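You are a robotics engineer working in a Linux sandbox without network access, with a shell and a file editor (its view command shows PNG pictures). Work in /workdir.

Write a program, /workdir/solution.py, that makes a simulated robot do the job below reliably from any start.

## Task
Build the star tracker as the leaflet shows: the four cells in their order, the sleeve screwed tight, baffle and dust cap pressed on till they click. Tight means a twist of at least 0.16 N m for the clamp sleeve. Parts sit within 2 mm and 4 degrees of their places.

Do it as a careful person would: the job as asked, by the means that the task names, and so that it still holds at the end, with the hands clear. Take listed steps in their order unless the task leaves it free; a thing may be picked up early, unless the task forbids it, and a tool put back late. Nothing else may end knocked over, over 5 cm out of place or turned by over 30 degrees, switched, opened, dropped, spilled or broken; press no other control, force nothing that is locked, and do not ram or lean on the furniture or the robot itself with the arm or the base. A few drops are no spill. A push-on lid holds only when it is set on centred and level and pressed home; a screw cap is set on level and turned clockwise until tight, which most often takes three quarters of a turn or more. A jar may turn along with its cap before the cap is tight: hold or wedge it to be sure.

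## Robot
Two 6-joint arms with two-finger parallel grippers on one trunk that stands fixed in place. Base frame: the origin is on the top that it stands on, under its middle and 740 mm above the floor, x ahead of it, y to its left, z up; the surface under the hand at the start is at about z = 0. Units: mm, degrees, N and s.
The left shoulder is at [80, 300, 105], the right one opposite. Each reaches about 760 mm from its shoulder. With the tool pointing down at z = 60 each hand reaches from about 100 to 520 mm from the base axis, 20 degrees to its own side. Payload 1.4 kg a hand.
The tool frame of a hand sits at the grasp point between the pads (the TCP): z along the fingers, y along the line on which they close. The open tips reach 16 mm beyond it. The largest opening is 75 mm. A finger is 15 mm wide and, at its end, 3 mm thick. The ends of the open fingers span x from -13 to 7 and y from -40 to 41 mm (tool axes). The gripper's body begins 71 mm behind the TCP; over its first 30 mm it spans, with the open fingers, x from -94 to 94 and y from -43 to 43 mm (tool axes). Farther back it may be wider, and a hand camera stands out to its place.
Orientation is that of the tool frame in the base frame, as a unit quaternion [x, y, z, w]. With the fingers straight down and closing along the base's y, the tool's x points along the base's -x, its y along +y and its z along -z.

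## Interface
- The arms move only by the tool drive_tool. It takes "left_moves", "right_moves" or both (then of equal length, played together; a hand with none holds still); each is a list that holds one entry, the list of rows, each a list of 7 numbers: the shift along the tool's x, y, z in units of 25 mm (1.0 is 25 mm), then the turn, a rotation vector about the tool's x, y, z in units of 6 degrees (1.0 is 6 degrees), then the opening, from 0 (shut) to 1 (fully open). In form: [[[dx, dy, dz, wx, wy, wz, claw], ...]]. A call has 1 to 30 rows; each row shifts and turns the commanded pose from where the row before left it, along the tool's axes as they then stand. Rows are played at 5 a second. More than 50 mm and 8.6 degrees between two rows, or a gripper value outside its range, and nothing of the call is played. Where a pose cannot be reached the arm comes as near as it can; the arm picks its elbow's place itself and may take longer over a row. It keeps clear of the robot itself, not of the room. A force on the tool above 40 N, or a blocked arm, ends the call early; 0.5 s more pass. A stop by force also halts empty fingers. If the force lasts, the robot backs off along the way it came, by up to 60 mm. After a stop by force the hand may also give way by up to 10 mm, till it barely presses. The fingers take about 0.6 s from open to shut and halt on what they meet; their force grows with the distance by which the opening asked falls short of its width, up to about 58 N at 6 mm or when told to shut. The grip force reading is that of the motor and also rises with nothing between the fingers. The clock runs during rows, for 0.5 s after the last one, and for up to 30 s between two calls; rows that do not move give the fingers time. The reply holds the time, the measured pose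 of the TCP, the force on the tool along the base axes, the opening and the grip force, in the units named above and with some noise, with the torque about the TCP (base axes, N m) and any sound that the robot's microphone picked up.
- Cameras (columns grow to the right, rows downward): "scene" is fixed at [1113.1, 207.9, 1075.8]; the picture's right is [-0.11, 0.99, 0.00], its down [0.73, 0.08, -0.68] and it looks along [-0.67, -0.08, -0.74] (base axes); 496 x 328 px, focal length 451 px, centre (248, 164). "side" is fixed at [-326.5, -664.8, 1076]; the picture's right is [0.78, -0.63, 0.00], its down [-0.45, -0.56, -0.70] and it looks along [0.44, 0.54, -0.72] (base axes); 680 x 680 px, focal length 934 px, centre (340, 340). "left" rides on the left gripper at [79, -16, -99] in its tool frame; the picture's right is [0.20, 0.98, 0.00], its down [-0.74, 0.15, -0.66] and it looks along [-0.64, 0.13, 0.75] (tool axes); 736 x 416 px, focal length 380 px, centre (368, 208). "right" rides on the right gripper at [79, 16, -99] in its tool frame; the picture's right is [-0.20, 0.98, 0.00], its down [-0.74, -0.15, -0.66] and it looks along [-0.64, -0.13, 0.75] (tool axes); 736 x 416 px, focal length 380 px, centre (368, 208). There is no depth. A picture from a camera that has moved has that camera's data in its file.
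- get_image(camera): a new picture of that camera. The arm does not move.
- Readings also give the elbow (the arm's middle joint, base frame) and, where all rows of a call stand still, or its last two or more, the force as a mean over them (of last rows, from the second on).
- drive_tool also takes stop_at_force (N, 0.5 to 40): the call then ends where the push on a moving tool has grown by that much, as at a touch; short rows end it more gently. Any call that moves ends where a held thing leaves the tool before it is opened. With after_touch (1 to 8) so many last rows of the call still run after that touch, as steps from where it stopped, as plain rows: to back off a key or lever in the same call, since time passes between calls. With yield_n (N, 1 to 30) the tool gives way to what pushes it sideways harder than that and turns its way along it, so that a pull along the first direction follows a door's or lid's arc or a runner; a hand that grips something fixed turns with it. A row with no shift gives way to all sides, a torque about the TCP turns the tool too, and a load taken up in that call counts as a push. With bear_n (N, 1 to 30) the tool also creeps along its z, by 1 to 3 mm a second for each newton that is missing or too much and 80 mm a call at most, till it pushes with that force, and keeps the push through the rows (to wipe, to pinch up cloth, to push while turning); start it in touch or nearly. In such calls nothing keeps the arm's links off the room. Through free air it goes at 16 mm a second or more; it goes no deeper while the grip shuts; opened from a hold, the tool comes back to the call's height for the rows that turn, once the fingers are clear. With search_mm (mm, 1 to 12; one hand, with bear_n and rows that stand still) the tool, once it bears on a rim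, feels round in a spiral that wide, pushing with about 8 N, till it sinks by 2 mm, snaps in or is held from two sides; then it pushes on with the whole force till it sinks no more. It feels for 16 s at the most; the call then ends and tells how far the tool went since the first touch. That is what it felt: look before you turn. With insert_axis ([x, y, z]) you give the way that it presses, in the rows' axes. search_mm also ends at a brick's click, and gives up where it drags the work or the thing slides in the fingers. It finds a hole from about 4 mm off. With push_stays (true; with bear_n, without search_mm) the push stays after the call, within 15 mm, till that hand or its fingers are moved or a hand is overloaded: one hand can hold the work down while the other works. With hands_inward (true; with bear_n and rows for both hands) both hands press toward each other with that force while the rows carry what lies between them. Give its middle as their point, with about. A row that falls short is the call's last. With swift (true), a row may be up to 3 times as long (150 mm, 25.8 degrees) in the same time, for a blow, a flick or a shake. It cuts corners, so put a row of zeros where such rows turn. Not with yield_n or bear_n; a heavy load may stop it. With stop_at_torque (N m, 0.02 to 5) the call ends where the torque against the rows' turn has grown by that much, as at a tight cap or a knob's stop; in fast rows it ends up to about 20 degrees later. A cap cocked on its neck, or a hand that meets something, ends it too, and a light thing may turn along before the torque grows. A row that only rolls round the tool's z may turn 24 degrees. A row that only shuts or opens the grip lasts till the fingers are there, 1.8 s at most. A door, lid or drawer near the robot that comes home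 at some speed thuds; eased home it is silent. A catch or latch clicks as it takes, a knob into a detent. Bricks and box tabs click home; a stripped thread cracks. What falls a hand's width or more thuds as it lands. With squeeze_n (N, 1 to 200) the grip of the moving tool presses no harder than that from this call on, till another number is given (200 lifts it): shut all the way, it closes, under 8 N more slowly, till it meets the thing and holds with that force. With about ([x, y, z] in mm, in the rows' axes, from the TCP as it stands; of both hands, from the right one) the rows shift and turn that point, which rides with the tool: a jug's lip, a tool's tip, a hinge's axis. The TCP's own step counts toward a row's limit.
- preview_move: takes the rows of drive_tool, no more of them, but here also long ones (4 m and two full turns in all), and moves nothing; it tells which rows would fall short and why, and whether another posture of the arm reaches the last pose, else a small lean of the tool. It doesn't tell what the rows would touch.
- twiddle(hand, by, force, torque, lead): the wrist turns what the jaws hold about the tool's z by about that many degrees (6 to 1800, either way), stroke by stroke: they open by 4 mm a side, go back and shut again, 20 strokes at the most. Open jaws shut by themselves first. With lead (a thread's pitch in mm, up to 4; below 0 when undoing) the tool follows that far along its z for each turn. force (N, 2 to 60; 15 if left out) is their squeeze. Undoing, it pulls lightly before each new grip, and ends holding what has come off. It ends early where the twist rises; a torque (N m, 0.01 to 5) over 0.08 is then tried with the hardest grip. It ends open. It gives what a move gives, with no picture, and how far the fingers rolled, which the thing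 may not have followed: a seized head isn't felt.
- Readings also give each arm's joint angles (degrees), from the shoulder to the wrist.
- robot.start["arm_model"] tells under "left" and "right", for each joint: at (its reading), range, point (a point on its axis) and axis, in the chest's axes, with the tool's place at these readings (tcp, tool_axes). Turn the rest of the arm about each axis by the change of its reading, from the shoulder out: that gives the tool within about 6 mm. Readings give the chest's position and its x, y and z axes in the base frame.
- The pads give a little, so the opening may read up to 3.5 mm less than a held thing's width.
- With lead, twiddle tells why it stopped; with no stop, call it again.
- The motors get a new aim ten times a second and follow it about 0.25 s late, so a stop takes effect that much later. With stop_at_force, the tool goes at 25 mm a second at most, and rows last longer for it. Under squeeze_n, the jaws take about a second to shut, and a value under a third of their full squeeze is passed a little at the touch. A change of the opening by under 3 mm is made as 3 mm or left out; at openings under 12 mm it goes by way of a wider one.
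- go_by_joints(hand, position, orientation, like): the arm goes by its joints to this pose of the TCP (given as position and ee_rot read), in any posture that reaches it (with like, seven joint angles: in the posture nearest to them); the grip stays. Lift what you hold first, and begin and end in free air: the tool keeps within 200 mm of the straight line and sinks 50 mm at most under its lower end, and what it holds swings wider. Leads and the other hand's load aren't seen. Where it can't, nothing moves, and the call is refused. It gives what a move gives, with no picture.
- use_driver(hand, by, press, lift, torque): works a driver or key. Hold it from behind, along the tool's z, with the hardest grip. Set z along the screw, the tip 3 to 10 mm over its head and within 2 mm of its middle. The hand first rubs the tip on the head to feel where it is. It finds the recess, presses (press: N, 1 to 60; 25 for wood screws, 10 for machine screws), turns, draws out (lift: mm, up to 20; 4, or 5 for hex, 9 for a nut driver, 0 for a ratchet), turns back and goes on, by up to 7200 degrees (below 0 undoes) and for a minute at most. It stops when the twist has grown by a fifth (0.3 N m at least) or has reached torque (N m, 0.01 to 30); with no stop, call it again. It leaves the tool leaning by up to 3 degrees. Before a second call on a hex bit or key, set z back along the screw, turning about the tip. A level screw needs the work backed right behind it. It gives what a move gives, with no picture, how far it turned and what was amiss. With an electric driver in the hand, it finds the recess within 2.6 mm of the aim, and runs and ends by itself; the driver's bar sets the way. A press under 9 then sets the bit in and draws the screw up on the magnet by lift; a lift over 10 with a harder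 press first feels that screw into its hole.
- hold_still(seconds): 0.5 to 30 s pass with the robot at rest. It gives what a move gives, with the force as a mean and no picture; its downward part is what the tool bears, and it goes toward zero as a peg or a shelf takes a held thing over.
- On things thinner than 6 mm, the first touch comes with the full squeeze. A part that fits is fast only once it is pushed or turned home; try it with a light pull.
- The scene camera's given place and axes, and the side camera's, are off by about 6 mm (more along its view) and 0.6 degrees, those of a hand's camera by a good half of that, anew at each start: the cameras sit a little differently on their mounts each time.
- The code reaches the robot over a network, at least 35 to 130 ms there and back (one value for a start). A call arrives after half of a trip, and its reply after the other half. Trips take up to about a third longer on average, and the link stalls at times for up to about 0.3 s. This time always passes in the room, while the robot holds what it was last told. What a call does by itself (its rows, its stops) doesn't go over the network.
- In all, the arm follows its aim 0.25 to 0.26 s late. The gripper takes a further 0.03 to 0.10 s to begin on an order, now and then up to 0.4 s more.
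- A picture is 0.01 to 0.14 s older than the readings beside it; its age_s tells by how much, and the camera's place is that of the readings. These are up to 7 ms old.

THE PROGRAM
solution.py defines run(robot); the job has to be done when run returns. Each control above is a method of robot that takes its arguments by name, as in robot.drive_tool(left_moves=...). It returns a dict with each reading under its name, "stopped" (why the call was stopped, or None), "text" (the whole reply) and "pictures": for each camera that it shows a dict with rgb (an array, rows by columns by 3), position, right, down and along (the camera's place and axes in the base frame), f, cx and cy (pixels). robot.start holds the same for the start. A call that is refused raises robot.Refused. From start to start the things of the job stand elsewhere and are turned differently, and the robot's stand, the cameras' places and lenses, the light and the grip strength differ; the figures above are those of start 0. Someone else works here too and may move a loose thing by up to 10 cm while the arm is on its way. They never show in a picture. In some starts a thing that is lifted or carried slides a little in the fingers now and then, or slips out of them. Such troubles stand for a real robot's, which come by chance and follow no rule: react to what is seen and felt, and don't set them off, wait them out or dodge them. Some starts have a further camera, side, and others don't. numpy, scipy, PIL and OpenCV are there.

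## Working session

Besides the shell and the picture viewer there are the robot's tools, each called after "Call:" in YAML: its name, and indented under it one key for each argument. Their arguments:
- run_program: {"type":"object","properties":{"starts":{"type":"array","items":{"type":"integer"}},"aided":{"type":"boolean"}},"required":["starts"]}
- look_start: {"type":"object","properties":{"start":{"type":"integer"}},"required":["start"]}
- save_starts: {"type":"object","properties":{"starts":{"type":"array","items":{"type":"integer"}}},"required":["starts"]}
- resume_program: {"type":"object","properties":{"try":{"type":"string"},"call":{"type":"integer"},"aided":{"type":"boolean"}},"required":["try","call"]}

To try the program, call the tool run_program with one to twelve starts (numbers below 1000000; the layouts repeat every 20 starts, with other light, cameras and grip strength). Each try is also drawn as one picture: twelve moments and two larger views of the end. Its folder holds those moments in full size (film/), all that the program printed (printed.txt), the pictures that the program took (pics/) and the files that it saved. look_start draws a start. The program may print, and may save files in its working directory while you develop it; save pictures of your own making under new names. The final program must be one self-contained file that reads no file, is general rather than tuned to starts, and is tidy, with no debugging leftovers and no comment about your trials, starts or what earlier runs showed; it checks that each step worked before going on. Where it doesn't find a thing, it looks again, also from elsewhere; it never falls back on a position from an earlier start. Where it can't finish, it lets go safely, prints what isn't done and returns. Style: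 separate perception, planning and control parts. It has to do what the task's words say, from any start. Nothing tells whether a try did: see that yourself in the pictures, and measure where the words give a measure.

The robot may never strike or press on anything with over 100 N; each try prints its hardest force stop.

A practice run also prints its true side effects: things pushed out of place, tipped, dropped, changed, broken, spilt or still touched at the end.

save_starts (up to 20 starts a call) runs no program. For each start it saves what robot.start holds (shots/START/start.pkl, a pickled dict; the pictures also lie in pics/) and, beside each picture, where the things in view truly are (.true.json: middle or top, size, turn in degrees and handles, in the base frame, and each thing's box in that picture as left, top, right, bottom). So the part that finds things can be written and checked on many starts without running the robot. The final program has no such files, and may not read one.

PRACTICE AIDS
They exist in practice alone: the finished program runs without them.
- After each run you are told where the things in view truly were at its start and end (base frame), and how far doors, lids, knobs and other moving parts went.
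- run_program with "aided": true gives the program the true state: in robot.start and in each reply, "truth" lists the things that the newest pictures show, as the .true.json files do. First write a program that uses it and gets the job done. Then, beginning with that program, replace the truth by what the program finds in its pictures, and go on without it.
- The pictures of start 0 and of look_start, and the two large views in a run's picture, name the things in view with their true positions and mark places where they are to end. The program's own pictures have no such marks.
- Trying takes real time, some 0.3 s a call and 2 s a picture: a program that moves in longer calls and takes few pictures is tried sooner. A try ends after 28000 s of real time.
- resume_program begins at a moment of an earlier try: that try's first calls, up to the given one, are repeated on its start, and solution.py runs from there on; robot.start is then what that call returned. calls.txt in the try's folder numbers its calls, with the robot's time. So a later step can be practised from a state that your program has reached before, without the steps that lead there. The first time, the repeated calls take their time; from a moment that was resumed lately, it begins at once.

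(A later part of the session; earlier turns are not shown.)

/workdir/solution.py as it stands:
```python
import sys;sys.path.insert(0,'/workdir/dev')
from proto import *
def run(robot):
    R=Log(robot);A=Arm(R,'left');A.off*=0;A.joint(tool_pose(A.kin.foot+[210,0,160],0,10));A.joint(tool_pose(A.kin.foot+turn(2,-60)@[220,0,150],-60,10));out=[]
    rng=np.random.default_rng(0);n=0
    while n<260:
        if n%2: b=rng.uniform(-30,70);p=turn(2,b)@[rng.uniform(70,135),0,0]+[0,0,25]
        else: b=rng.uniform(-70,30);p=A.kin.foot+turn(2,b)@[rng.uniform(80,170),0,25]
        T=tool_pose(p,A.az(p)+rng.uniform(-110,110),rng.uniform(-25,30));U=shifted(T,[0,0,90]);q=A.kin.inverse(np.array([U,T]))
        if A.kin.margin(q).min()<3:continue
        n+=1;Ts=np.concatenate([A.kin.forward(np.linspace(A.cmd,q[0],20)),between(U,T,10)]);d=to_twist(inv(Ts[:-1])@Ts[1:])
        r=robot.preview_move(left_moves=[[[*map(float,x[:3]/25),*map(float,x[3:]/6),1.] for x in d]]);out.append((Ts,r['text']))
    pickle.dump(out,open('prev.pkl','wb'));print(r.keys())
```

```bash
cd /workdir && cat src/p2_view.py
```

```text
from p1_things import *  # build: drop


# ======================================================================================
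# Perception
# ======================================================================================

def moved(T, step):
    """The pose shifted, and turned about its own origin, in the base's axes."""
    return pose(from_twist(step)[:3, :3] @ T[:3, :3], T[:3, 3] + step[:3])


def offset(T, origin):
    """The step that takes `origin` to T."""
    return to_twist(pose(T[..., :3, :3] @ origin[:3, :3].T, T[..., :3, 3] - origin[:3, 3]))


def carried(lever):
    """Maps a body's step at one point to its step at a point that lies `lever` further."""
    A = np.eye(6)
    A[:3, 3:] = np.cross(np.eye(3), np.radians(lever)).T
    return A


def spread(sigmas, R=np.eye(3)):
    """Covariance of a step, from its standard deviations in the axes R."""
    A = np.kron(np.eye(2), R) * np.array(sigmas, float)
    return A @ A.T


def lookup(image, pixels):
    pixels = pixels.astype(np.float32)
    return cv2.remap(image, pixels[..., 0], pixels[..., 1], cv2.INTER_LINEAR, borderMode=cv2.BORDER_REPLICATE)


def colour_kinds(rgb, usable):
    """Sorts the pixels into a few colours, with the table as the white."""
    smooth = cv2.GaussianBlur(rgb.astype(np.float32), (0, 0), 1.0)
    seen = smooth[::4, ::4][usable[::4, ::4]]
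    white = np.median(seen[seen.min(1) >= np.median(seen.min(1))], 0)
    r, g, b = np.moveaxis(smooth / white + 0.02, -1, 0)
    kinds = np.select([(r > 1.9 * g) & (r > 1.6 * b), (g > 1.45 * r) & (g > 1.15 * b),
                       (b > 1.7 * r) & (b > 1.3 * g), (r > 1.8 * b) & (g > 1.4 * b),
                       r + g + b < 0.9, r + g + b < 1.6],
                      [RED, GREEN, BLUE, GOLD, BLACK, MID], WHITE)
    return (kinds * usable).astype(np.uint8)


class View:
    """A picture, with the pose of its camera and the covariance of that pose."""

    FLANK = 2.5

    def __init__(self, picture, camera, doubt):
        self.rgb, self.focal = picture["rgb"], picture["f"]
        self.centre = np.array([picture["cx"], picture["cy"]]) - 0.5
        self.camera, self.doubt = camera, doubt
        self.light = cv2.GaussianBlur((self.rgb.astype(np.float32) / 255) ** 2.2 + 0.002, (0, 0), 0.6)
        gx, gy = (cv2.Sobel(self.light ** 0.25, cv2.CV_32F, *way, scale=1 / 8) for way in ((1, 0), (0, 1)))
        xx, xy, yy = ((a * b).mean(2) for a, b in ((gx, gx), (gx, gy), (gy, gy)))
        self.faint = max(0.008, 2.5 * np.sqrt(np.median(xx + yy)))
        xx, xy, yy = (cv2.GaussianBlur(m, (0, 0), 1.5) for m in (xx, xy, yy))
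        self.grain = np.dstack([xx - yy, 2 * xy]) / (xx + yy + self.faint ** 2)[..., None]
        self.kinds = None

    def hide(self, polygons):
        """Leaves out the border and what these convex solids cover."""
        covered = np.ones(self.rgb.shape[:2], np.uint8)
        covered[1:-1, 1:-1] = 0
        for corners in polygons:
            cv2.fillConvexPoly(covered, cv2.convexHull(self.project(corners).round().astype(np.int32)), 1)
        usable = cv2.dilate(covered, np.ones((7, 7), np.uint8)) == 0
        self.kinds = colour_kinds(self.rgb, usable)
        self.grain *= usable[..., None]

    def project(self, points):
        local = (points - self.camera[:3, 3]) @ self.camera[:3, :3]
        return local[..., :2] / np.maximum(local[..., 2:], 5.0) * self.focal + self.centre

    def rays(self, pixels):
        flat = (pixels - self.centre) / self.focal
        rays = np.concatenate([flat, np.ones_like(flat[..., :1])], -1) @ self.camera[:3, :3].T
        return rays / norm(rays, axis=-1, keepdims=True)

    def at(self, image, pixels):
        x, y = np.moveaxis(np.rint(pixels).astype(int), -1, 0)
        return image[y.clip(0, image.shape[0] - 1), x.clip(0, image.shape[1] - 1)]

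    def cast(self, shape, T, rays):
        return shape.cast(apply(inv(T), self.camera[:3, 3]), rays @ T[:3, :3])

    def normals(self, points, tangents):
        along = self.project(points + 0.1 * tangents) - self.project(points)
        return along[:, ::-1] * [1, -1] / (norm(along, axis=1, keepdims=True) + 1e-9)

    def outline(self, shape, T, others=()):
        """The edge points that no solid hides, and the edges' normals in the picture."""
        points, tangents = shape.edges(apply(inv(T), self.camera[:3, 3]))
        points, tangents = apply(T, points), tangents @ T[:3, :3].T
        distance = norm(points - self.camera[:3, 3], axis=1)
        rays = (points - self.camera[:3, 3]) / distance[:, None]
        free = np.all([self.cast(*thing, rays)[0] > distance for thing in [(shape, T), *others]], 0)
        return points[free], self.normals(points[free], tangents[free])

    def face(self, shape, T, others=()):
        """A grid of pixels that the thing covers, and the colours that it may have there."""
        middle = apply(T, shape.middle)
        steps = np.linspace(-1, 1, 28) * shape.span * self.focal / norm(middle - self.camera[:3, 3])
        pixels = self.project(middle) + np.stack(np.meshgrid(steps, steps), -1).reshape(-1, 2)
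        distance, colours = self.cast(shape, T, self.rays(pixels))
        telling = (colours > 0) & (colours != ANY)
        for thing in others:
            telling &= self.cast(*thing, self.rays(pixels))[0] > distance
        return pixels[telling], colours[telling]

    def slide(self, shape, T, reach, others=()):
        """The pose within `reach` across the line of sight that matches best, and how well."""
        points, normals = self.outline(shape, T, others)
        pixels, colours = self.face(shape, T, others)
        if len(points) < 10 or len(pixels) < 5:
            return T, -1.0
        middle = apply(T, shape.middle)
        distance = norm(middle - self.camera[:3, 3])
        steps = 2.0 * np.arange(-np.ceil(reach * self.focal / distance / 2), reach * self.focal / distance / 2 + 1)
        shifts = np.stack(np.meshgrid(steps, steps), -1).reshape(-1, 1, 2)
        few, fewer = slice(0, None, 1 + len(points) // 150), slice(0, None, 1 + len(pixels) // 120)
        nx, ny = normals[few].T
        grain = self.at(self.grain, self.project(points[few]) + shifts)
        kinds = self.at(self.kinds, pixels[fewer] + shifts)
        match = ((grain * np.c_[nx * nx - ny * ny, 2 * nx * ny]).sum(2).mean(1)
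                 + 0.5 * np.where(kinds & colours[fewer], 1, -1.0 * (kinds > 0)).mean(1))
        ray = self.rays(self.project(middle) + shifts[match.argmax(), 0])
        return shifted(T, self.camera[:3, 3] + distance * ray - middle), match.max()

    def flanks(self, points, normals, things):
        """The colours that the solids may show a little before and a little behind each edge."""
        rays = self.rays(self.project(points) + np.multiply.outer([-self.FLANK, self.FLANK], normals))
        distance, colours = np.array([self.cast(*thing, rays.reshape(-1, 3)) for thing in things]).swapaxes(0, 1)
        colours = np.take_along_axis(colours, distance.argmin(0)[None], 0).astype(np.uint8)
        return np.where(colours, colours, ANY).reshape(2, -1, 1)

    def nearest_edges(self, points, normals, reach, things=()):
        """How many pixels along its normal each point lies from an edge; NaN where there is none."""
        across = np.arange(-reach - 1, reach + 1.01, 0.5)
        line = self.project(points)[:, None] + across[:, None] * normals[:, None]
        along = normals[:, None, ::-1] * [1, -1]
        profile = sum(lookup(self.light, line + k * along) for k in (-2, -1, 0, 1, 2)) / 5
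        slope, contrast = (np.sqrt(((p[:, 2:] - p[:, :-2]) ** 2).mean(2)) for p in (profile, profile ** 0.25))
        before, here, after = slope[:, :-2], slope[:, 1:-1], slope[:, 2:]
        contrast, across = contrast[:, 1:-1], across[2:-2]
        peaks = (here >= before) & (here > after) & (contrast > self.faint)
        if things:
            for side, colours in zip((-self.FLANK, self.FLANK), self.flanks(points, normals, things)):
                peaks &= (self.at(self.kinds, line[:, 2:-2] + side * normals[:, None]) & colours) > 0
        liking = peaks * np.sqrt(contrast) * np.exp(-1.4 * (across / reach) ** 2)
        best = np.arange(len(points)), liking.argmax(1)
        bend = np.minimum(before + after - 2 * here, -1e-9)
        place = across + 0.25 * (before - after) / bend
        return np.where(peaks[best], place[best], np.nan)

    def gradients(self, points, normals, origin):
        """Pixels along the normals for each unit of a step about the origin."""
        local = (points - self.camera[:3, 3]) @ self.camera[:3, :3]
        slope = np.c_[normals, -(normals * local[:, :2]).sum(1) / local[:, 2]] * self.focal / local[:, 2:]
        slope = slope @ self.camera[:3, :3].T
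        return np.c_[slope, np.radians(np.cross(points - origin, slope))]

    def usable_outline(self, shape, T, others):
        points, normals = self.outline(shape, T, others)
        usable = self.at(self.kinds, self.project(points)) > 0
        return points[usable], normals[usable], len(points)

    def fit(self, shape, T, expected, covariance, others=(), reaches=(6, 5, 4, 3, 2.5, 2, 2)):
        """Draws the shape's edges onto the picture's, starting from T."""
        prior, information = inv(covariance), np.zeros((6, 6))
        for reach in reaches:
            points, normals, _ = self.usable_outline(shape, T, others)
            if len(points) < 10:
                break
            gaps = self.nearest_edges(points, normals, reach, [(shape, T), *others])
            found = ~np.isnan(gaps)
            J, gaps = self.gradients(points, normals, T[:3, 3])[found], gaps[found]
            step = np.zeros(6)
            for _ in range(5):
                weights = 1 / (1 + ((gaps - J @ step) * 5 / reach) ** 2)
                information = J.T @ (J * weights[:, None])
                step = np.linalg.solve(information + prior, J.T @ (weights * gaps) - prior @ offset(T, expected))
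            T = moved(T, step)
        return Match(self, shape, T, information, others, expected, prior)


class Match:
    """A fitted pose, with what speaks for it."""

    def __init__(self, view, shape, T, information, others, expected, prior):
        self.pose, self.information = T, information
        self.covariance = inv(information + prior)
        points, normals, whole = view.usable_outline(shape, T, others)
        self.points, self.in_sight = len(points), len(points) / max(whole, 1)
        gaps = view.nearest_edges(points, normals, 2, [(shape, T), *others]) if len(points) else [np.nan]
        self.edge_share = (np.abs(gaps) < 0.9).mean()
        pixels, colours = view.face(shape, T, others)
        kinds = view.at(view.kinds, pixels)
        self.colour_share = ((kinds & colours) > 0).sum() / max((kinds > 0).sum(), 1)
        away = offset(T, expected)
        self.surprise = np.sqrt(away @ prior @ away)
        self.quality = self.edge_share * self.colour_share * min(1.0, self.points / 50)


class Hand:
    """The fingers as the hand's camera sees them; they show how that camera sits on the tool."""

    # Corners of a finger: x, distance outward from its pad, z.
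    TIP, TIP_OUT, TIP_BACK = (5.9, 0.4, 16.3), (5.85, 2.8, 15.2), (-5.6, -0.5, 14.0)
    KNEE, HIP, HEEL = (6.05, 7.4, -11.7), (6.3, 25.0, -54.4), (3.4, 25.7, -61.0)
    FIN, FIN_OUT = (-50.8, 2.1, -34.2), (-29.75, 23.9, -62.4)
    SLIDE = [(5.6, -28, -63.1), (5.0, 0, -62.9)]
    RAIL = [(-2.7, -28, -69.4), (-3.0, 0, -69.3)]

    def __init__(self, mount):
        self.nominal = self.mount = mount
        self.near = np.sign(mount[1, 3])
        self.brightest = 0
        self.agreement = 0.0

    @staticmethod
    def corners(points, side, gap):
        return (np.array(points, float) + [0, gap / 2, 0]) * [1, side, 1]

    def solids(self, gap):
        """Convex pieces that cover the gripper, in the tool's frame."""
        tip = [self.TIP, self.TIP_OUT, self.TIP_BACK, self.KNEE, (6, 0, -12), (-30, 1, -12), (-26, 5, -12)]
        root = tip[3:] + [self.HIP, self.HEEL, self.FIN, (-90, 2, -62), (-85, 24, -62), (6, 1, -62)]
        slide = [(x, y, z) for x in (-3, 7) for y in (-37, 25) for z in (-63, -72)]
        body = [(x, y, z) for x, z in ((-3, -69.3), (20, -95)) for y in (-60, 60)]
        return ([self.corners(piece, side, gap) for piece in (tip, root) for side in (-1, 1)]
                + [self.corners(slide, -self.near, gap), np.array(body)])

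    def edges(self, gap):
        """Points on the silhouette, and tangents that have the finger on one and the same side."""
        near, far = self.near, -self.near
        pieces = [(self.KNEE, self.TIP_OUT, near, 0.1, 0.9), (self.HIP, self.KNEE, near, 0.1, 0.9),
                  (self.FIN_OUT, self.HEEL, near, 0.4, 0.95), (self.TIP_BACK, self.FIN, near, 0.08, 0.8),
                  (self.TIP_OUT, self.KNEE, far, 0.1, 0.9), (self.KNEE, self.HIP, far, 0.1, 0.8),
                  (self.FIN, self.TIP_BACK, far, 0.35, 0.95), (*self.SLIDE, far, 0.05, 0.35)]
        points, tangents = [], []
        for a, b, side, first, last in pieces:
            a, b = self.corners([a, b], side, gap)
            points.append(a + np.outer(np.linspace(first, last, 12), b - a))
            tangents.append(np.tile(far * (b - a) / norm(b - a), (12, 1)))
        return np.vstack(points), np.vstack(tangents)

    def calibrate(self, picture, gap):
        """Fits the mount to the open, empty fingers, against the brightest background seen so far."""
        self.brightest = np.maximum(self.brightest, picture["rgb"])
        view = View(dict(picture, rgb=self.brightest), self.nominal, None)
        grey = view.light.mean(2) ** 0.25
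        points, tangents = self.edges(gap)
        normals = view.normals(points, tangents)
        grid = np.meshgrid(*(np.arange(-most, most + 1, 1.5) for most in (6, 6, 12)))
        shifts = np.stack(grid, -1).reshape(-1, 3) @ self.nominal[:3, :3].T
        pixels = view.project(points + shifts[:, None])
        contrast = (lookup(grey, pixels + 6 * normals) - lookup(grey, pixels - 6 * normals)).clip(-0.2, 0.2)
        T = pose(p=self.nominal[:3, 3] + shifts[contrast.mean(1).argmax()])
        prior = inv(spread([2, 2, 4, 0.3, 0.3, 0.3], self.nominal[:3, :3]))
        home = pose(p=self.nominal[:3, 3])
        for reach in (10, 8, 6, 4, 3, 2, 2):
            seen = apply(T @ inv(home), points)
            gaps = view.nearest_edges(seen, normals, reach)
            found = ~np.isnan(gaps)
            J, step = view.gradients(seen, normals, T[:3, 3])[found], np.zeros(6)
            for _ in range(5):
                weights = 1 / (1 + ((gaps[found] - J @ step) * 4 / reach) ** 2)
                step = np.linalg.solve(J.T @ (J * weights[:, None]) + prior,
                                       J.T @ (weights * gaps[found]) - prior @ offset(T, home))
            T = moved(T, step)
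        self.mount = home @ inv(T) @ self.nominal
        self.agreement = (np.abs(gaps) < 0.8).mean()
```

```bash
cd /workdir && cat dev/common.py && cat dev/proto.py && cat dev/lib.py && cat dev/t28.py
```

```text
import sys,pickle,time,glob;sys.path[:0]=['/workdir/dev','/workdir/src']
from p2_view import *
from mont import pics,mont
np.set_printoptions(suppress=True,linewidth=190,precision=2)
u,_,vt=np.linalg.svd(np.array([[.2032,-.7388,-.6425],[.9791,.1541,.1324],[.0012,-.656,.7547]]))
M0={'left':pose(u@vt,(79.0,-16.3,-99.35))};M0['right']=np.diag([1,-1,1,1.])@M0['left']@np.diag([-1,1,1,1.])
ST=pickle.load(open('/workdir/shots/8/start.pkl','rb'))
KIN={s:Kinematics(ST['arm_model'][s],np.array([0,0,105.])) for s in M0}
def qof(r,side):
    kin=KIN[side];T=pose(Rotation.from_quat(r[side+'_ee_rot']).as_matrix(),r[side+'_position']);sg=1 if side=='left' else -1
    q=(np.array(r[side+'_joint angles'])[[0,1,3,4,5,6]]-[0,0,0,0,90,0])*[-sg,1,1,1,sg,-sg]
    w=1/np.array([.1,.1,.1,.12,.12,.12]);e=offset(T,kin.forward(q))
    return q+np.linalg.lstsq(np.vstack([kin.jacobian(q)*w[:,None],np.eye(6)/.07]),np.r_[e*w,np.zeros(6)],rcond=None)[0]
def gam(im): return (255*(im/255.)**0.6).astype(np.uint8)
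def draw(v,things,z=1,im=None,crop=None):
    im=cv2.resize(gam(v.rgb),None,fx=z,fy=z,interpolation=cv2.INTER_CUBIC) if im is None else im
    for k,(sh,T) in enumerate(things):
        P,N,_=v.usable_outline(sh,T,things[:k]+things[k+1:])
        if len(P)==0:continue
        g=v.nearest_edges(P,N,2,things)
        for u,e in zip(v.project(P),g):
            x,y=((u+.5)*z-.5).round().astype(int);im[y:y+1+(z>1),x:x+1+(z>1)]=(0,255,0) if abs(e)<.9 else (255,0,255)
    return im
PAL=np.zeros((128,3),np.uint8);PAL[[RED,GREEN,BLUE,GOLD,BLACK,MID,WHITE]]=[(255,0,0),(0,200,0),(0,80,255),(230,190,0),(50,50,50),(130,130,130),(220,220,220)]
SURVEY=[f'020_start{s}' for s in range(20,30)]+[f'021_start{s}' for s in range(30,40)]
def seeds(v,kind,z,thick,gap):
    depth=cv2.distanceTransform((v.kinds&kind>0).astype(np.uint8),cv2.DIST_L2,3)[::3,::3];ys,xs=np.nonzero(depth>1.5);px=np.c_[xs,ys]*3.;r=v.rays(px)
    d=(z-v.camera[2,3])/np.minimum(r[:,2],-1e-3);P=v.camera[:3,3]+d[:,None]*r;w=depth[ys,xs]*d/v.focal
    w*=(P[:,0]>20)&(P[:,0]<520)&(np.abs(P[:,1])<580)&(d<620);out=[]
    while len(w) and w.max()>thick: i=w.argmax();out.append(P[i]);w=w*(norm(r-r[i],axis=1)*d[i]>gap)
    return out
def hands(P):
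    H={}
    for side in M0:
        H[side]=h=Hand(M0[side])
        for p in [p for p in P if p['cam']==side and p['read'][side+'_finger_gap']>73][:4]: h.calibrate(p,75)
    return H
def mkview(p,H,C=None,doubt=None):
    s=p['cam'];v=View(p,C,doubt);Tt=C@inv(H[s].mount);v.hide([apply(Tt,x) for x in H[s].solids(p['read'][s+'_finger_gap'])]);return v
HT={'filter cell':17,'thick lens cell':25,'aperture cell':16,'thin lens cell':20,'light baffle':56,'dust cap':23.5,'clamp sleeve':79}
def lying(c,hd): R=turn(2,hd)@turn(1,90);return pose(R,np.array([c[0],c[1],28.])-R[:,2]*39.5)
def truth_poses(tr):
    o={}
    for t in tr:
        if t['name']=='clamp sleeve':o[t['name']]=[lying(t['centre'],a) for a in range(0,360,15)]
        elif t['name'] in HT:o[t['name']]=[pose(p=t['centre'][:2]+[0])]
    return o
import sys,pickle;sys.path[:0]=['/workdir/dev','/workdir/src']
from p0_head import *
from lib import Log
np.set_printoptions(suppress=True,linewidth=170,precision=1)
ST=pickle.load(open('/workdir/shots/8/start.pkl','rb'));CAL=pickle.load(open('/workdir/dev/cal8.pkl','rb'))
FR=np.array([.4,1.2,1.1,1.3,1.15,.85])
class Arm:
    def __init__(s,R,side):
        s.R=R;s.side=side;s.kin=Kinematics(ST['arm_model'][side],np.array([0,0,105.]));sg=1 if side=='left' else -1
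        s.off=CAL[side][0][:6]*[-sg,1,1,1,sg,-sg];s.X=from_twist(CAL[side][0][6:])@CAL[side][1]
        s.cmd=s.q();s.lag={1:FR.copy(),-1:-FR.copy()};s.claw=1.;s.dir=np.zeros(6)
    def q(s):
        r=s.R.last;T=pose(Rotation.from_quat(r[s.side+'_ee_rot']).as_matrix(),r[s.side+'_position']);sg=1 if s.side=='left' else -1
        q=(np.array(r[s.side+'_joint angles'])[[0,1,3,4,5,6]]-[0,0,0,0,90,0])*[-sg,1,1,1,sg,-sg];F=s.kin.forward(q)
        e=to_twist(pose(T[:3,:3]@F[:3,:3].T,T[:3,3]-F[:3,3]));w=1/np.array([.1,.1,.1,.12,.12,.12])
        return q+np.linalg.lstsq(np.vstack([s.kin.jacobian(q)*w[:,None],np.eye(6)/.07]),np.r_[e*w,np.zeros(6)],rcond=None)[0]
    def T(s): return s.kin.forward(s.q()+s.off)
    def send(s,qs,**k):
        rows=[]
        for q in qs:
            for n in range(1,400):
                Ts=s.kin.forward(np.linspace(s.cmd,q,n+1));d=to_twist(inv(Ts[:-1])@Ts[1:])
                if norm(d[:,:3],axis=1).max()<42 and norm(d[:,3:],axis=1).max()<8:break
            rows+=[[*map(float,x[:3]/25),*map(float,x[3:]/6),float(s.claw)] for x in d];s.cmd=q
        for i in range(0,len(rows),30):
            r=s.R.drive_tool(**{s.side+'_moves':[rows[i:i+30]]},**k)
            if r['stopped']:print('STOP',r['stopped'],s.R.tag);s.cmd=s.q();s.dir[:]=0;return r
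            if 'sound' in r['text'] or 'click' in r['text']:print([l for l in r['text'].split('\n') if 'sound' in l or 'click' in l])
        return r
    def learn(s,q0,sg):
        q=s.q();s.dir=np.where(sg!=0,sg,s.dir)
        for d in(1,-1): s.lag[d]=np.where((sg==d)&((q-q0)*d>.2),np.clip(s.cmd-q,d*FR-1.5,d*FR+1.5),s.lag[d])
    def follow(s,qs,learn=True,rest=2,**k):
        q0=at=s.q();lag=s.cmd-at;sg=np.zeros(6);out=[];tol=.2
        for q in qs:
            mv=np.abs(q-at)>tol;sg=np.where(mv,np.sign(q-at),sg);at=np.where(mv,q,at);lag=np.where(sg>0,s.lag[1],np.where(sg<0,s.lag[-1],lag));out.append(at+lag)
        if s.kin.margin(np.array(out)).min()<0: print('LIMIT',s.R.tag,np.array(out)[s.kin.margin(np.array(out)).argmin()])
        r=s.send(out+[out[-1]]*rest,**k)
        if learn and not r['stopped']: s.learn(q0,sg)
        else: s.dir=np.where(sg!=0,sg,s.dir)
        return r
    def nudge(s,dq,learn=True):
        q0=s.q();sg=np.sign(dq);lag=np.where(sg>0,s.lag[1],s.lag[-1]);now=s.cmd-q0
        c=np.where(sg==0,s.cmd,np.where(sg==s.dir,s.cmd+dq,q0+dq+now+.9*(lag-now)))
        r=s.send([c]*3)
        if learn and not r['stopped']: s.learn(q0,sg)
        else: s.dir=np.where(sg!=0,sg,s.dir)
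    def err(s,T,G=np.eye(4)):
        A=s.T()@G;B=T@G;return to_twist(pose(B[:3,:3]@A[:3,:3].T,B[:3,3]-A[:3,3]))
    def fine(s,T,tol=(.5,.5,1.2,1.,1.,3),n=8,G=np.eye(4),dbg=False):
        w=1/np.array(tol)
        for i in range(n):
            e=s.err(T,G)*w
            if dbg:print('   e',e/w,s.dir)
            if max(norm(e[:2]),abs(e[2]),norm(e[3:5]),abs(e[5]))<1:break
            Jm=s.kin.jacobian(s.q()+s.off);Jm[:3]+=np.cross(np.radians(Jm[3:].T),s.T()[:3,:3]@G[:3,3]).T;Jm*=w[:,None];best=None
            for m in range(1,64):
                u=np.array([m>>j&1 for j in range(6)],bool);dq=np.zeros(6);dq[u]=np.linalg.lstsq(Jm[:,u],e,rcond=None)[0]
                sig=np.where(np.sign(dq)==s.dir,.08,.16)*u;c=norm(e-Jm@dq)**2+((sig*norm(Jm,axis=0))**2).sum()
                if best is None or c<best[0]:best=(c,dq)
            if dbg:print('      dq',best[1].round(2).tolist())
            s.nudge(best[1])
        return i,s.err(T,G)
    def lower(s,mm):
        dq=np.zeros(6);dq[1]=-mm/s.kin.jacobian(s.q())[2,1];s.nudge(dq,False)
    def joint(s,T,**k): return s.follow([s.kin.inverse(T)-s.off],**k)
    def line(s,T,step=10,**k): return s.follow(s.kin.inverse(between(s.T(),T,step))-s.off,**k)
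    def settle(s,T,n=4,tol=.6):
        for i in range(n):
            e=to_twist(inv(T)@s.T())
            if norm(e[:3])<tol and norm(e[3:])<.5:break
            s.joint(T)
        return to_twist(inv(T)@s.T())
    def grip(s,c,**k): s.claw=c;s.send([s.cmd],**k);return s.send([s.cmd]*2)
    def pic(s,tag=None):
        if tag is not None:s.R.tag=tag
        return s.R.get_image(camera=s.side)['pictures'][s.side]
    def az(s,p): return float(bearing(np.array(p,float)-s.kin.foot))
    def park(s): s.joint(tool_pose(s.kin.foot+[200,0,165],0,8))
    def state(s,name=None):
        r=s.R.last;o=f"{s.R.tag} {s.side} p{s.T()[:3,3]} F{r[s.side+'_ft_force']} M{r[s.side+'_moment']} gap {r[s.side+'_finger_gap']} gf {r[s.side+'_gripper_force']}"
        if name: t=truth(s.R,name);o+=f" | {t['centre']} tilt {t['tilt']} yaw {t['yaw']} z{t['foot_top_z']}"
        print(o)
def truth(R,name): return [t for t in R.log[-1][2]['truth'] if name in t['name']][0]

def resume(robot,chain):
    """chain: [(run,call),...] from the first run on; rebuilds the commanded poses"""
    import glob
    R=Log(robot);arms={s:Arm(R,s) for s in('left','right')};T={}
    for run,call in chain:
        log=pickle.load(open(glob.glob(f'/workdir/runs/{run}*/log.pkl')[0],'rb'))
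        for s in arms:
            meas=lambda r:pose(Rotation.from_quat(r[s+'_ee_rot']).as_matrix(),r[s+'_position'])
            if s not in T:T[s]=meas(log[0][2])
            for n,k,r in log[1:call+1]:
                if n=='drive_tool' and s+'_moves' in k:
                    for x in k[s+'_moves'][0]: T[s]=T[s]@from_twist(np.array(x[:6])*[25,25,25,6,6,6]);arms[s].claw=x[6]
                    if r['stopped'] or 'bear_n' in k:T[s]=meas(r)
                if n=='twiddle' and k['hand']==s:T[s]=meas(r)
    for s in arms: arms[s].cmd=arms[s].kin.inverse(T[s])
    return R,arms['left'],arms['right']
def look(A,target,heading,elev,dist):
    """camera `dist` from the target, looking down by elev"""
    T=tool_pose([0,0,0],heading,49-elev);C=T@A.X;d=C[:3,2]*.97-C[:3,1]*.25
    return shifted(T,np.array(target,float)-d*dist-C[:3,3])
def resync(A,T=None):
    T=A.kin.forward(A.q()) if T is None else T
    r=A.R.go_by_joints(hand=A.side,position=T[:3,3].tolist(),orientation=Rotation.from_matrix(T[:3,:3]).as_quat().tolist());A.cmd=A.kin.inverse(T);A.dir[:]=0
    print('resync',(A.cmd-A.q()).round(2).tolist(),r['t'],r['stopped'],r['text'].split('\n')[17:-2])
def extra(r): return [l for l in r['text'].split('\n') if not l.startswith(('t:','left_','right_','chest','stops so'))]
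KP=np.array([80,80,80,10,10,10.])
def bias(A,F):
    J=A.kin.jacobian(A.q());return np.degrees(J[:3].T@np.array(F,float)*180/np.pi/1000/KP)
import sys,pickle,numpy as np
sys.path.insert(0,'/workdir/dev')
from kin import *
DOWN=np.diag([-1.,1,-1])
def Rz(d): return rotv([0,0,np.radians(d)])
def Ry(d): return rotv([0,np.radians(d),0])
def Rx(d): return rotv([np.radians(d),0,0])
def tool(p,az=0,tilt=0,roll=0): return pose(Rz(az)@Ry(-tilt)@DOWN@Rz(roll),p)
class Log:
    """wraps robot, logs all calls"""
    def __init__(s,robot):
        s._r=robot;s.start=robot.start;s.Refused=robot.Refused;s.log=[('start',{},robot.start)];s.last=robot.start;s.tag=None
    def __getattr__(s,n):
        f=getattr(s._r,n)
        def g(**k):
            r=f(**k);r['tag']=s.tag;s.log.append((n,k,r))
            if 'left_position' in r:s.last=r
            return r
        return g
    def save(s): pickle.dump(s.log,open('log.pkl','wb'))
class Arm:
    def __init__(s,robot,side):
        s.r=robot;s.side=side;s.kin=Kin(robot.start['arm_model'][side]) if 'arm_model' in robot.start else Kin(pickle.load(open('/workdir/shots/8/start.pkl','rb'))['arm_model'][side]);s.claw=1.
        s.cmd=s.meas();s.base=np.array([60,300 if side=='left' else -300,0.])
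    def meas(s): r=s.r.last;return pose(Rot.from_quat(r[s.side+'_ee_rot']).as_matrix(),r[s.side+'_position'])
    def q(s): return np.array(s.r.last[s.side+'_joint angles'])[J]
    def az(s,p): return np.degrees(np.arctan2(p[1]-s.base[1],p[0]-s.base[0]))
    def rows(s,Ts):
        out=[]
        for T in Ts:
            D=np.linalg.inv(s.cmd)@T
            out.append([*(D[:3,3]/25),*(np.degrees(Rot.from_matrix(D[:3,:3]).as_rotvec())/6),s.claw]);s.cmd=T
        return [[float(x) for x in r] for r in out]
    def play(s,Ts,**k):
        for i in range(0,len(Ts),30): r=s.r.drive_tool(**{s.side+'_moves':[s.rows(Ts[i:i+30])]},**k)
        return r
    def line(s,T,mm=30,deg=7,**k):
        A=s.cmd;w=Rot.from_matrix(A[:3,:3].T@T[:3,:3]).as_rotvec();d=T[:3,3]-A[:3,3]
        n=int(max(1,np.ceil(np.linalg.norm(d)/mm),np.ceil(np.degrees(np.linalg.norm(w))/deg)))
        return s.play([pose(A[:3,:3]@rotv(w*i/n),A[:3,3]+d*i/n) for i in range(1,n+1)],**k)
    def joint(s,T):
        q0,_=s.kin.ik(s.cmd,s.q());q1,e=s.kin.ik(T,q0)
        if e>0.5: print('unreach',T[:3,3],e)
        for n in range(1,200):
            Ts=[s.cmd]+[s.kin.fk(q0+(q1-q0)*i/n) for i in range(1,n+1)]
            if all(np.linalg.norm(a[:3,3]-b[:3,3])<35 and Rot.from_matrix(a[:3,:3].T@b[:3,:3]).magnitude()<np.radians(8) for a,b in zip(Ts,Ts[1:])):break
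        return s.play(Ts[1:])
    def hold(s,n=1,**k): return s.play([s.cmd]*n,**k)
    def grip(s,c,n=1,**k): s.claw=c;return s.hold(n,**k)
    def pic(s): return s.r.get_image(camera=s.side)['pictures'][s.side]
    def err(s):
        D=np.linalg.inv(s.cmd)@s.meas()
        return (s.meas()[:3,3]-s.cmd[:3,3]).round(1),np.degrees(Rot.from_matrix(D[:3,:3]).as_rotvec()).round(1)
from common import *
from geo import camT
def hand(gap,near):
    f=[(6,1,15,1),(-6,1,14,1),(4,3,-12,4),(-27,2,-12,3),(-50,2,-36,3),(0,9,-35,8),(-25,8,-38,8),(-5,13,-58,12),(-35,13,-58,12),(-70,8,-55,9),(-86,12,-62,10)]
    b=[(-15,y,-85,18) for y in(-27,0,27)]+[(-73,y,-85,20) for y in(-25,25)]+[(-44,y,-88,20) for y in(-25,25)]+[(-44,0,-120,38),(-44,0,-166,40),(15,near*5,-115,14),(48,near*10,-115,14),(83,near*17,-105,26)]
    return np.array([(x,s*(gap/2+d),z,r) for s in(-1,1) for x,d,z,r in f]+b,float)
ims=[]
for st,cam,box in[(0,'side',None),(0,'scene',None),(3,'side',None),(5,'scene',None)]:
    S=pickle.load(open(f'/workdir/shots/{st}/start.pkl','rb'))
    if cam not in S['pictures']:continue
    p=S['pictures'][cam];v=View(p,camT(p),None);z=1.4 if cam=='side' else 2.4;im=cv2.resize(gam(p['rgb']),None,fx=z,fy=z,interpolation=cv2.INTER_CUBIC)
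    def ball(c,r,col): cv2.circle(im,tuple(((v.project(c)+.5)*z).astype(int)),int(r*z*v.focal/((c-v.camera[:3,3])@v.camera[:3,2])),col,1)
    for s in M0:
        pl,T=KIN[s].chain(qof(S,s))
        for x in hand(75,-1 if s=='left' else 1):ball(apply(T,x[:3]),x[3],(255,255,0))
        for c,r in[(pl[2],42),(pl[1],55),(pl[0],55),((pl[1]+pl[2])/2,45),((pl[1]+pl[0])/2,45)]:ball(c,r,(0,255,0))
        t=np.linspace(0,6.3,40)
        for r,h in((45,0),(45,70),(100,0)):
            for c in KIN[s].foot+np.c_[r*np.cos(t),r*np.sin(t),0*t+h]:ball(c,1,(255,0,255))
    for r,h in((60,0),(60,35),(45,100),(25,200),(25,350)):
        for c in np.c_[r*np.cos(t),r*np.sin(t),0*t+h]:ball(c,1,(255,0,255))
    ims.append(im[60:760,:950] if cam=='side' else im[60:760,60:1010])
mont(ims[:2],2)
```

```bash
cd /workdir && cat runs/020_start20/solution.py && ls runs && ls runs/020_start20 runs/020_start20/pics && cat dev/t22.py
```

```text
import sys;sys.path.insert(0,'/workdir/dev')
from proto import *
def run(robot):
    sys.stdout=open('out.txt','w',buffering=1)
    R=Log(robot)
    try:
        arms=[Arm(R,'left'),Arm(R,'right')]
        def P(A,az,r,z,hd,tilt):
            s=1 if A.side=='left' else -1;return tool_pose(A.kin.foot+turn(2,s*az)@[r,0,z],s*hd,tilt)
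        for A in arms: A.off*=0;A.joint(P(A,0,210,160,0,10));A.joint(P(A,35,200,160,35,8))
        for A in arms:
            for i,v in enumerate([(40,200,155,-55,3),(15,180,155,15,6),(-30,180,155,-30,6),(-70,180,155,-70,6),(-40,270,190,-60,22)]):
                r=A.joint(P(A,*v));A.pic(f'{A.side} {i}')
                if 'reach' in r['text']:print(A.side,i,extra(r))
            A.joint(P(A,35,200,160,35,8))
    finally: R.save()
002_start8
003_start8
004_start8
005_start8
006_start8
007_start8
008_start8
009_start8
010_start8
011_start8
012_start8
013_start8
014_start8
015_start8
016_start8
017_start8
018_start8
019_start28
019_start48
020_start20
020_start21
020_start22
020_start23
020_start24
020_start25
020_start26
020_start27
020_start28
020_start29
021_start30
021_start31
021_start32
021_start33
021_start34
021_start35
021_start36
021_start37
021_start38
021_start39
022_start38
runs/020_start20:
calls.txt
film
film.png
log.pkl
out.txt
pics
printed.txt
solution.py

runs/020_start20/pics:
000_left.json
000_left.png
000_right.json
000_right.png
000_scene.json
000_scene.png
000_side.json
000_side.png
008_left.json
008_left.png
010_left.json
010_left.png
013_left.json
013_left.png
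015_left.json
015_left.png
017_left.json
017_left.png
021_right.json
021_right.png
024_right.json
024_right.png
026_right.json
026_right.png
028_right.json
028_right.png
031_right.json
031_right.png
from common import *
OBS={};ims=[];t0=time.time()
for run in SURVEY:
    P=pics(run);H=hands(P);obs=[]
    for i,p in enumerate(P):
        if 'gap' in p['tag']:continue
        s=p['cam'];q=qof(p['read'],s);C=KIN[s].forward(q)@H[s].mount;v=mkview(p,H,C);D=spread([10,10,10,2.5,2.5,2.5]);got=[]
        cand=dict(truth_poses(p['truth']));cand['jig']=[pose(turn(2,a),[x[0],x[1],0]) for x in seeds(v,GOLD,35,4,60) if x[0]<380 for a in(-16,-8,0,8,16)]
        for n,Ts in cand.items():
            sh=SHAPES.get(n,JIG);best=None
            sl=sorted([(*v.slide(sh,T,40),T) for T in Ts if norm(T[:3,3]-C[:3,3])<520 and (v.project(T[:3,3])>-30).all() and (v.project(T[:3,3])<[766,446]).all()],key=lambda a:-a[1])[:4]
            for T1,sc,T in sl:
                if sc<.25:continue
                A=carried(T[:3,3]-C[:3,3]);m=v.fit(sh,T1,T,A@D@A.T+spread([30,30,.1,.1,.1,20] if n=='jig' else [3,3,.1,.1,.1,15 if 'sleeve' in n else .1]),reaches=(8,8,6,5,4,3,2.5,2,2))
                if best is None or m.quality>best[0].quality:best=(m,T,sc)
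            if best and best[0].quality>.5 and best[0].in_sight>.45:
                m,T,sc=best;obs.append(dict(run=run,i=i,side=s,q=q,name=n,rel=inv(C)@m.pose,C=C,info=m.information,T=T,e=m.edge_share,c=m.colour_share,n=m.points,sight=m.in_sight,sc=sc,d=norm(T[:3,3]-C[:3,3])));got.append((sh,m.pose))
        if run[-2:] in('21','24','36') and i in(2,8,9,10):ims.append(draw(v,got))
    OBS[run]=(obs,{s:H[s].mount for s in H})
print(time.time()-t0);pickle.dump(OBS,open('obs.pkl','wb'));mont(ims[:6],2,1.2)
A=[o for r in OBS.values() for o in r[0]]
for n in [*HT,'jig']:
    B=[o for o in A if o['name']==n];print(n,len(B),*[k+str(np.percentile([o[k] for o in B],[5,50,95])) for k in('e','c','sc','n')])
```

```bash
cd /workdir && cat dev/mont.py dev/t23.py dev/t25.py && cat runs/014_start8/solution.py && cat runs/016_start8/solution.py
```

```text
import sys,pickle,numpy as np,cv2
from PIL import Image
def pics(run):
    log=pickle.load(open(f'/workdir/runs/{run}/log.pkl','rb'));out=[];last=None
    for i,(n,k,r) in enumerate(log):
        if 'left_position' in r:last=r
        if n=='get_image':
            for c,p in r['pictures'].items(): out.append(dict(p,cam=c,read=last,truth=r.get('truth'),tag=r.get('tag'),i=i))
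    return out
def mont(ims,cols,scale=1,fn='/workdir/dev/v/a.png',labels=None):
    h=int(max(i.shape[0] for i in ims)*scale);w=int(max(i.shape[1] for i in ims)*scale)
    o=np.zeros((h*((len(ims)+cols-1)//cols),w*cols,3),np.uint8)
    for i,im in enumerate(ims):
        im=cv2.resize(im,None,fx=scale,fy=scale,interpolation=cv2.INTER_AREA if scale<1 else cv2.INTER_CUBIC)[:h,:w].copy()
        if labels: cv2.putText(im,str(labels[i]),(3,12),0,0.45,(255,255,0),1)
        o[i//cols*h:i//cols*h+im.shape[0],i%cols*w:i%cols*w+im.shape[1]]=im
    Image.fromarray(o).save(fn)
if __name__=='__main__':
    import glob
    run=glob.glob(f'/workdir/runs/{sys.argv[1]}*')[0].split('/')[-1]
    P=pics(run);idx=eval(sys.argv[2]) if sys.argv[2]!='all' else range(len(P));idx=[i for i in idx if i<len(P)]
    mont([P[i]['rgb'] for i in idx],int(sys.argv[3]),float(sys.argv[4]),labels=[f"{i} {P[i]['tag']}" for i in idx])
from common import *
from scipy.optimize import least_squares
OBS=pickle.load(open('obs.pkl','rb'))
def feats(kin,q):
    # levers (m): shoulder: upper, elbow->wrist, hand ; elbow ; pitch; yaw
    pl,T=kin.chain(q);out=turn(2,q[0])[:,0];sh,el,pi,ya=[p@out for p in pl];z=T[:3,2];x=T[:3,0];com=pl[3]+z*70+x*20;c=com@out
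    F=np.zeros((6,8));F[1,0]=el-sh;F[1,1]=pi-el;F[1,2]=c-pi;F[2,3]=pi-el;F[2,4]=c-pi;F[3,5]=c-pi
    ax=kin.jacobian(q)[3:].T;F[4,6]=np.cross(com-pl[3],-UP)@ax[4];F[5,7]=np.cross(x*30,-UP)@ax[5]
    return F/100
def build(useflex):
    rows=[]
    for k,(run,(obs,M)) in enumerate(OBS.items()):
        for o in obs:
            if o['name'] in('clamp sleeve','light baffle','dust cap') or o['e']<.65 or o['sight']<.6:continue
            o['k']=k;o['M']=M[o['side']];o['F']=feats(KIN[o['side']],o['q'])*useflex
            own=spread([.4,.4,.1,.1,.1,300]) if o['name']!='jig' else np.zeros((6,6))
            A=carried(o['T'][:3,3]-o['C'][:3,3]);Rm=inv(o['info']+1e-5*np.eye(6))*2+own+A@spread([.6,.6,.6,.1,.1,.1])@A.T;o['W']=np.linalg.cholesky(inv(Rm)).T;rows.append(o)
    return rows
NP=2*12+3
def model(o,c,x):
    y=x[:12] if o['side']=='left' else x[12:24];return KIN[o['side']].forward(o['q']+y[:6]+o['F']@c)@o['M']@from_twist(y[6:])
def res1(o,c,x):
    T=pose(turn(2,x[26]),[x[24],x[25],0]) if o['name']=='jig' else o['T'];return offset(model(o,c,x)@o['rel'],T)
for useflex,ms in((0,(.5,.25)),(1,(.5,.25)),(1,(1.5,.5))):
    rows=build(useflex);X=np.zeros((20,NP));c=np.zeros(8)
    for k in range(20):
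        J=[o['C']@o['rel'] for o in rows if o['k']==k and o['name']=='jig'];X[k,24:26]=np.median([T[:2,3] for T in J],0)
    sig=np.r_[([2.5]*6+[ms[0]]*3+[ms[1]]*3)*2,1e3,1e3,30]
    for it in range(7):
        N=8+20*NP;Hh=np.diag(np.r_[np.full(8,1.),np.tile(1/sig**2,20)]);g=Hh@np.r_[c,X.ravel()];chi=[]
        for o in rows:
            k=o['k'];r=o['W']@res1(o,c,X[k]);idx=np.r_[np.arange(12)+(0 if o['side']=='left' else 12),24,25,26]
            if it<3 or 'J' not in o:
                o['J']=np.array([(o['W']@res1(o,c,X[k]+1e-3*np.eye(NP)[a])-r)/1e-3 for a in idx]).T
            J=np.c_[o['J'][:,:6]@o['F'],o['J']];ii=np.r_[np.arange(8),8+k*NP+idx];w=1/(1+r@r/(10 if it else 1e4));Hh[np.ix_(ii,ii)]+=w*J.T@J;g[ii]+=w*J.T@r;chi.append(r@r)
        d=-np.linalg.solve(Hh,g);c=c+d[:8];X+=d[8:].reshape(20,NP)
    print('flex',useflex,'chi',np.percentile(chi,[25,50,75,90,97]),'cost',np.log1p(np.array(chi)/10).sum(),'c',c,np.sqrt(np.diag(inv(Hh)))[:8])
    print(' mean',X[:,:12].mean(0),X[:,12:24].mean(0));print(' std',X[:,:12].std(0),X[:,12:24].std(0))
    for n in [*HT,'jig']:
        E=np.array([res1(o,c,X[o['k']]) for o in rows if o['name']==n and o['d']<350])
        if len(E):print('  ',n,len(E),np.median(E,0),np.median(np.abs(E),0))
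    if useflex and ms[0]==.5: pickle.dump((c,X),open('cal20.pkl','wb'));print(X[:,24:].round(0).tolist())
from common import *
CAL=pickle.load(open('cal8.pkl','rb'));H=hands(pics('004_start8'))
FEET={'filter cell':57,'thick lens cell':69,'aperture cell':89,'thin lens cell':100,'clamp sleeve':53,'light baffle':125,'dust cap':174}
def cam(p):
    s=p['cam'];sg=1 if s=='left' else -1;return KIN[s].forward(qof(p['read'],s)+CAL[s][0][:6]*[-sg,1,1,1,sg,-sg])@from_twist(CAL[s][0][6:])@CAL[s][1]
def stack(n):
    sh=JIG
    for k in list(FEET)[:n]: sh=sh.topped(SHAPES[k],FEET[k])
    return sh
def tp(p,name):
    t=[t for t in p['truth'] if t['name']==name][0];return pose(p=np.array(t['centre'])-[0,0,HT[name]/2]),t
if __name__=='__main__':
  A=pics('009_start8');B=pics('014_start8');C=pics('018_start8');ims=[]
  for p,n in[(A[2],0),(A[7],1),(A[12],2),(A[17],3),(B[8],4),(B[18],5),(C[5],5),(C[17],6),(C[13],6)]:
    v=mkview(p,H,cam(p));name=list(FEET)[n];J=pose(p=[280,20,0]);S=stack(n);th=[]
    if p is not B[18]:
        T,t=tp(p,name);T1,sc=v.slide(SHAPES[name],T,12);m=v.fit(SHAPES[name],T1,T,spread([6,6,6,4,4,.1]),reaches=(12,10,8,6,5,4,3,2,2));th=[(SHAPES[name],m.pose)]
        o=f"{p['tag']} part {to_twist(m.pose)} true {T[:3,3]} tilt {t['tilt']} e{m.edge_share:.2f} c{m.colour_share:.2f} sd {np.sqrt(np.diag(m.covariance))}"
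    if p is not C[13]:
        Ac=carried(J[:3,3]-v.camera[:3,3]);J1,sc=v.slide(S,J,8,th);k=v.fit(S,J1,J,Ac@spread([2,2,2,.5,.5,.5])@Ac.T,th,reaches=(8,6,5,4,3,2,2));th.append((S,k.pose))
        o+=f"\n    stack {to_twist(k.pose)} e{k.edge_share:.2f} c{k.colour_share:.2f} n{k.points} rel {to_twist(inv(k.pose)@m.pose)}"
    print(o);ims.append(draw(v,th,2)[:620,440:1040])
  mont(ims,3)
import sys;sys.path.insert(0,'/workdir/dev')
from proto import *
def run(robot):
    sys.stdout=open('out.txt','w',buffering=1)
    R,L,Q=resume(robot,[('009',117)])
    held=lambda:R.last['right_finger_gap']>50
    try:
        c=np.array([437,-13,28.])
        Q.joint(tool_pose([330,-200,150],10,15));Q.joint(tool_pose([420,-30,110],-13,25));Q.line(tool_pose(c+[0,0,45],-13,15));Q.pic('sleeve')
        Q.line(tool_pose(c,-13,10));Q.fine(tool_pose(c,-13,10),(1.2,1.2,1.5,1.5,1.5,4),n=3);Q.grip(0,squeeze_n=40);Q.state('sleeve');assert held()
        Q.line(tool_pose(c+[-20,-10,80],-13,25));Q.joint(tool_pose([370,-200,130],-20,20));Q.joint(tool_pose([300,-300,70],-85,10));assert held()
        Q.line(tool_pose([300,-300,26],-85,10));Q.grip(.8);Q.grip(1);Q.line(tool_pose([300,-300,100],-85,0));R.hold_still(seconds=5);Q.pic('down');Q.state('sleeve')
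        t=truth(R,'sleeve');c=np.array(t['centre']);hd=(t['yaw']+90)%180-180;a=turn(2,hd)[:,0];g=c-a*15
        G=tool_pose(g,hd,-35);print(hd,Q.kin.inverse(G))
        Q.joint(shifted(G,[0,0,60]));Q.pic('pre');Q.line(G);Q.fine(G,(1.2,1.2,1.5,1.5,1.5,4),n=3);Q.pic('at');Q.grip(0,squeeze_n=40);Q.state('sleeve');assert held()
        B=np.array([280.5,20.5,0.]);az=Q.az(B)
        Q.line(shifted(Q.T(),[0,0,50]));Q.pic('held');Q.state('sleeve')
        Q.joint(tool_pose([280,-220,160],20,20));Q.joint(tool_pose(B+[-40,-60,195],az,52));Q.pic('near');Q.state('sleeve');assert held()
        H=tool_pose(B+[0,0,180],az,52);Q.line(H);Q.pic('hover');Q.state('sleeve')
        for i in range(3):
            assert held()
            t=truth(R,'sleeve');H=shifted(Q.T(),np.r_[B[:2]-t['centre'][:2],127-t['foot_top_z'][0]]);Q.fine(H,n=3);Q.pic('hover');Q.state('sleeve')
        for d in(12,30,50,60,66,72):
            r=Q.line(shifted(H,[0,0,-d]),4);Q.pic(f'down{d}');Q.state('sleeve');print([(t['centre'],t['tilt']) for t in R.log[-1][2]['truth'] if 'cell' in t['name']])
        Q.grip(1);Q.pic('open');Q.state('sleeve')
        Q.line(Q.T()@pose(p=[0,0,-60]));Q.pic('back');Q.state('sleeve')
        Q.joint(tool_pose(B+[-10,-15,180],az,20));Q.pic('top');Q.state('sleeve')
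        t=truth(R,'sleeve');z=t['foot_top_z'][1]-22
        Q.line(tool_pose(B+[0,0,z+20],az,5));G=tool_pose(B+[0,0,z],az,0);print(Q.kin.inverse(G));Q.line(G);print(Q.fine(G));Q.pic('grip');Q.state('sleeve')
        for k in range(4):
            r=R.twiddle(hand='right',by=360,force=30,torque=0.2,lead=1.);print(r['t'],r['stopped'],extra(r));Q.pic('tw');Q.state('sleeve')
            if r['stopped']:break
    except AssertionError: print('lost')
    finally: R.save()
import sys;sys.path.insert(0,'/workdir/dev')
from proto import *
def run(robot):
    sys.stdout=open('out.txt','w',buffering=1)
    R=Log(robot);L=Arm(R,'left');Q=Arm(R,'right')
    try:
        B=np.array([280.3,20.3,0.]);az=Q.az(B);z=110
        P=lambda h,dz=0:tool_pose(B+[0,0,z+dz],az+h,15)
        resync(Q,P(-45,3));Q.pic('top');Q.state('sleeve');assert truth(R,'sleeve')['tilt']<3
        at=-45
        def arc(a,b,**k):
            hs=np.linspace(a,b,int(abs(a-b)/5)+2)[1:];return Q.follow(Q.kin.inverse(np.array([P(h) for h in hs]))-Q.off,**k)
        def show(r):
            t=truth(R,'sleeve');print(at,round(float(bearing(-Q.T()[:3,0])-az),1),'lag',(Q.cmd-Q.q()).round(1),'F',r['right_ft_force'],'M',r['right_moment'],r['right_finger_gap'],t['yaw'],t['centre'],t['tilt'],t['foot_top_z'],extra(r)[:-1])
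        for s in range(14):
            arc(at,45);at=45;Q.fine(P(45),(.8,.8,2,2,2,5),n=2);Q.grip(0,squeeze_n=40);print('stroke',s);big=False;step=10
            while at>-45:
                hs=np.linspace(at,at-step,3)[1:];qs=Q.kin.inverse(np.array([P(h) for h in hs]))-Q.off
                if step==10: r=Q.follow(qs,learn=False)
                else: r=Q.send([qs[-1]+lag]*3)
                at-=step
                if r['right_moment'][2]>.16 and step==10: step=2;lag=Q.cmd-qs[-1]
                if step==2 or at<=-45: Q.pic();show(r)
                if abs(r['right_moment'][2])>1.5 or r['stopped']:big=True;break
            Q.grip(1)
            if big or step==2:break
        Q.pic();show(R.last)
    except AssertionError: print('lost')
    finally: R.save()
```

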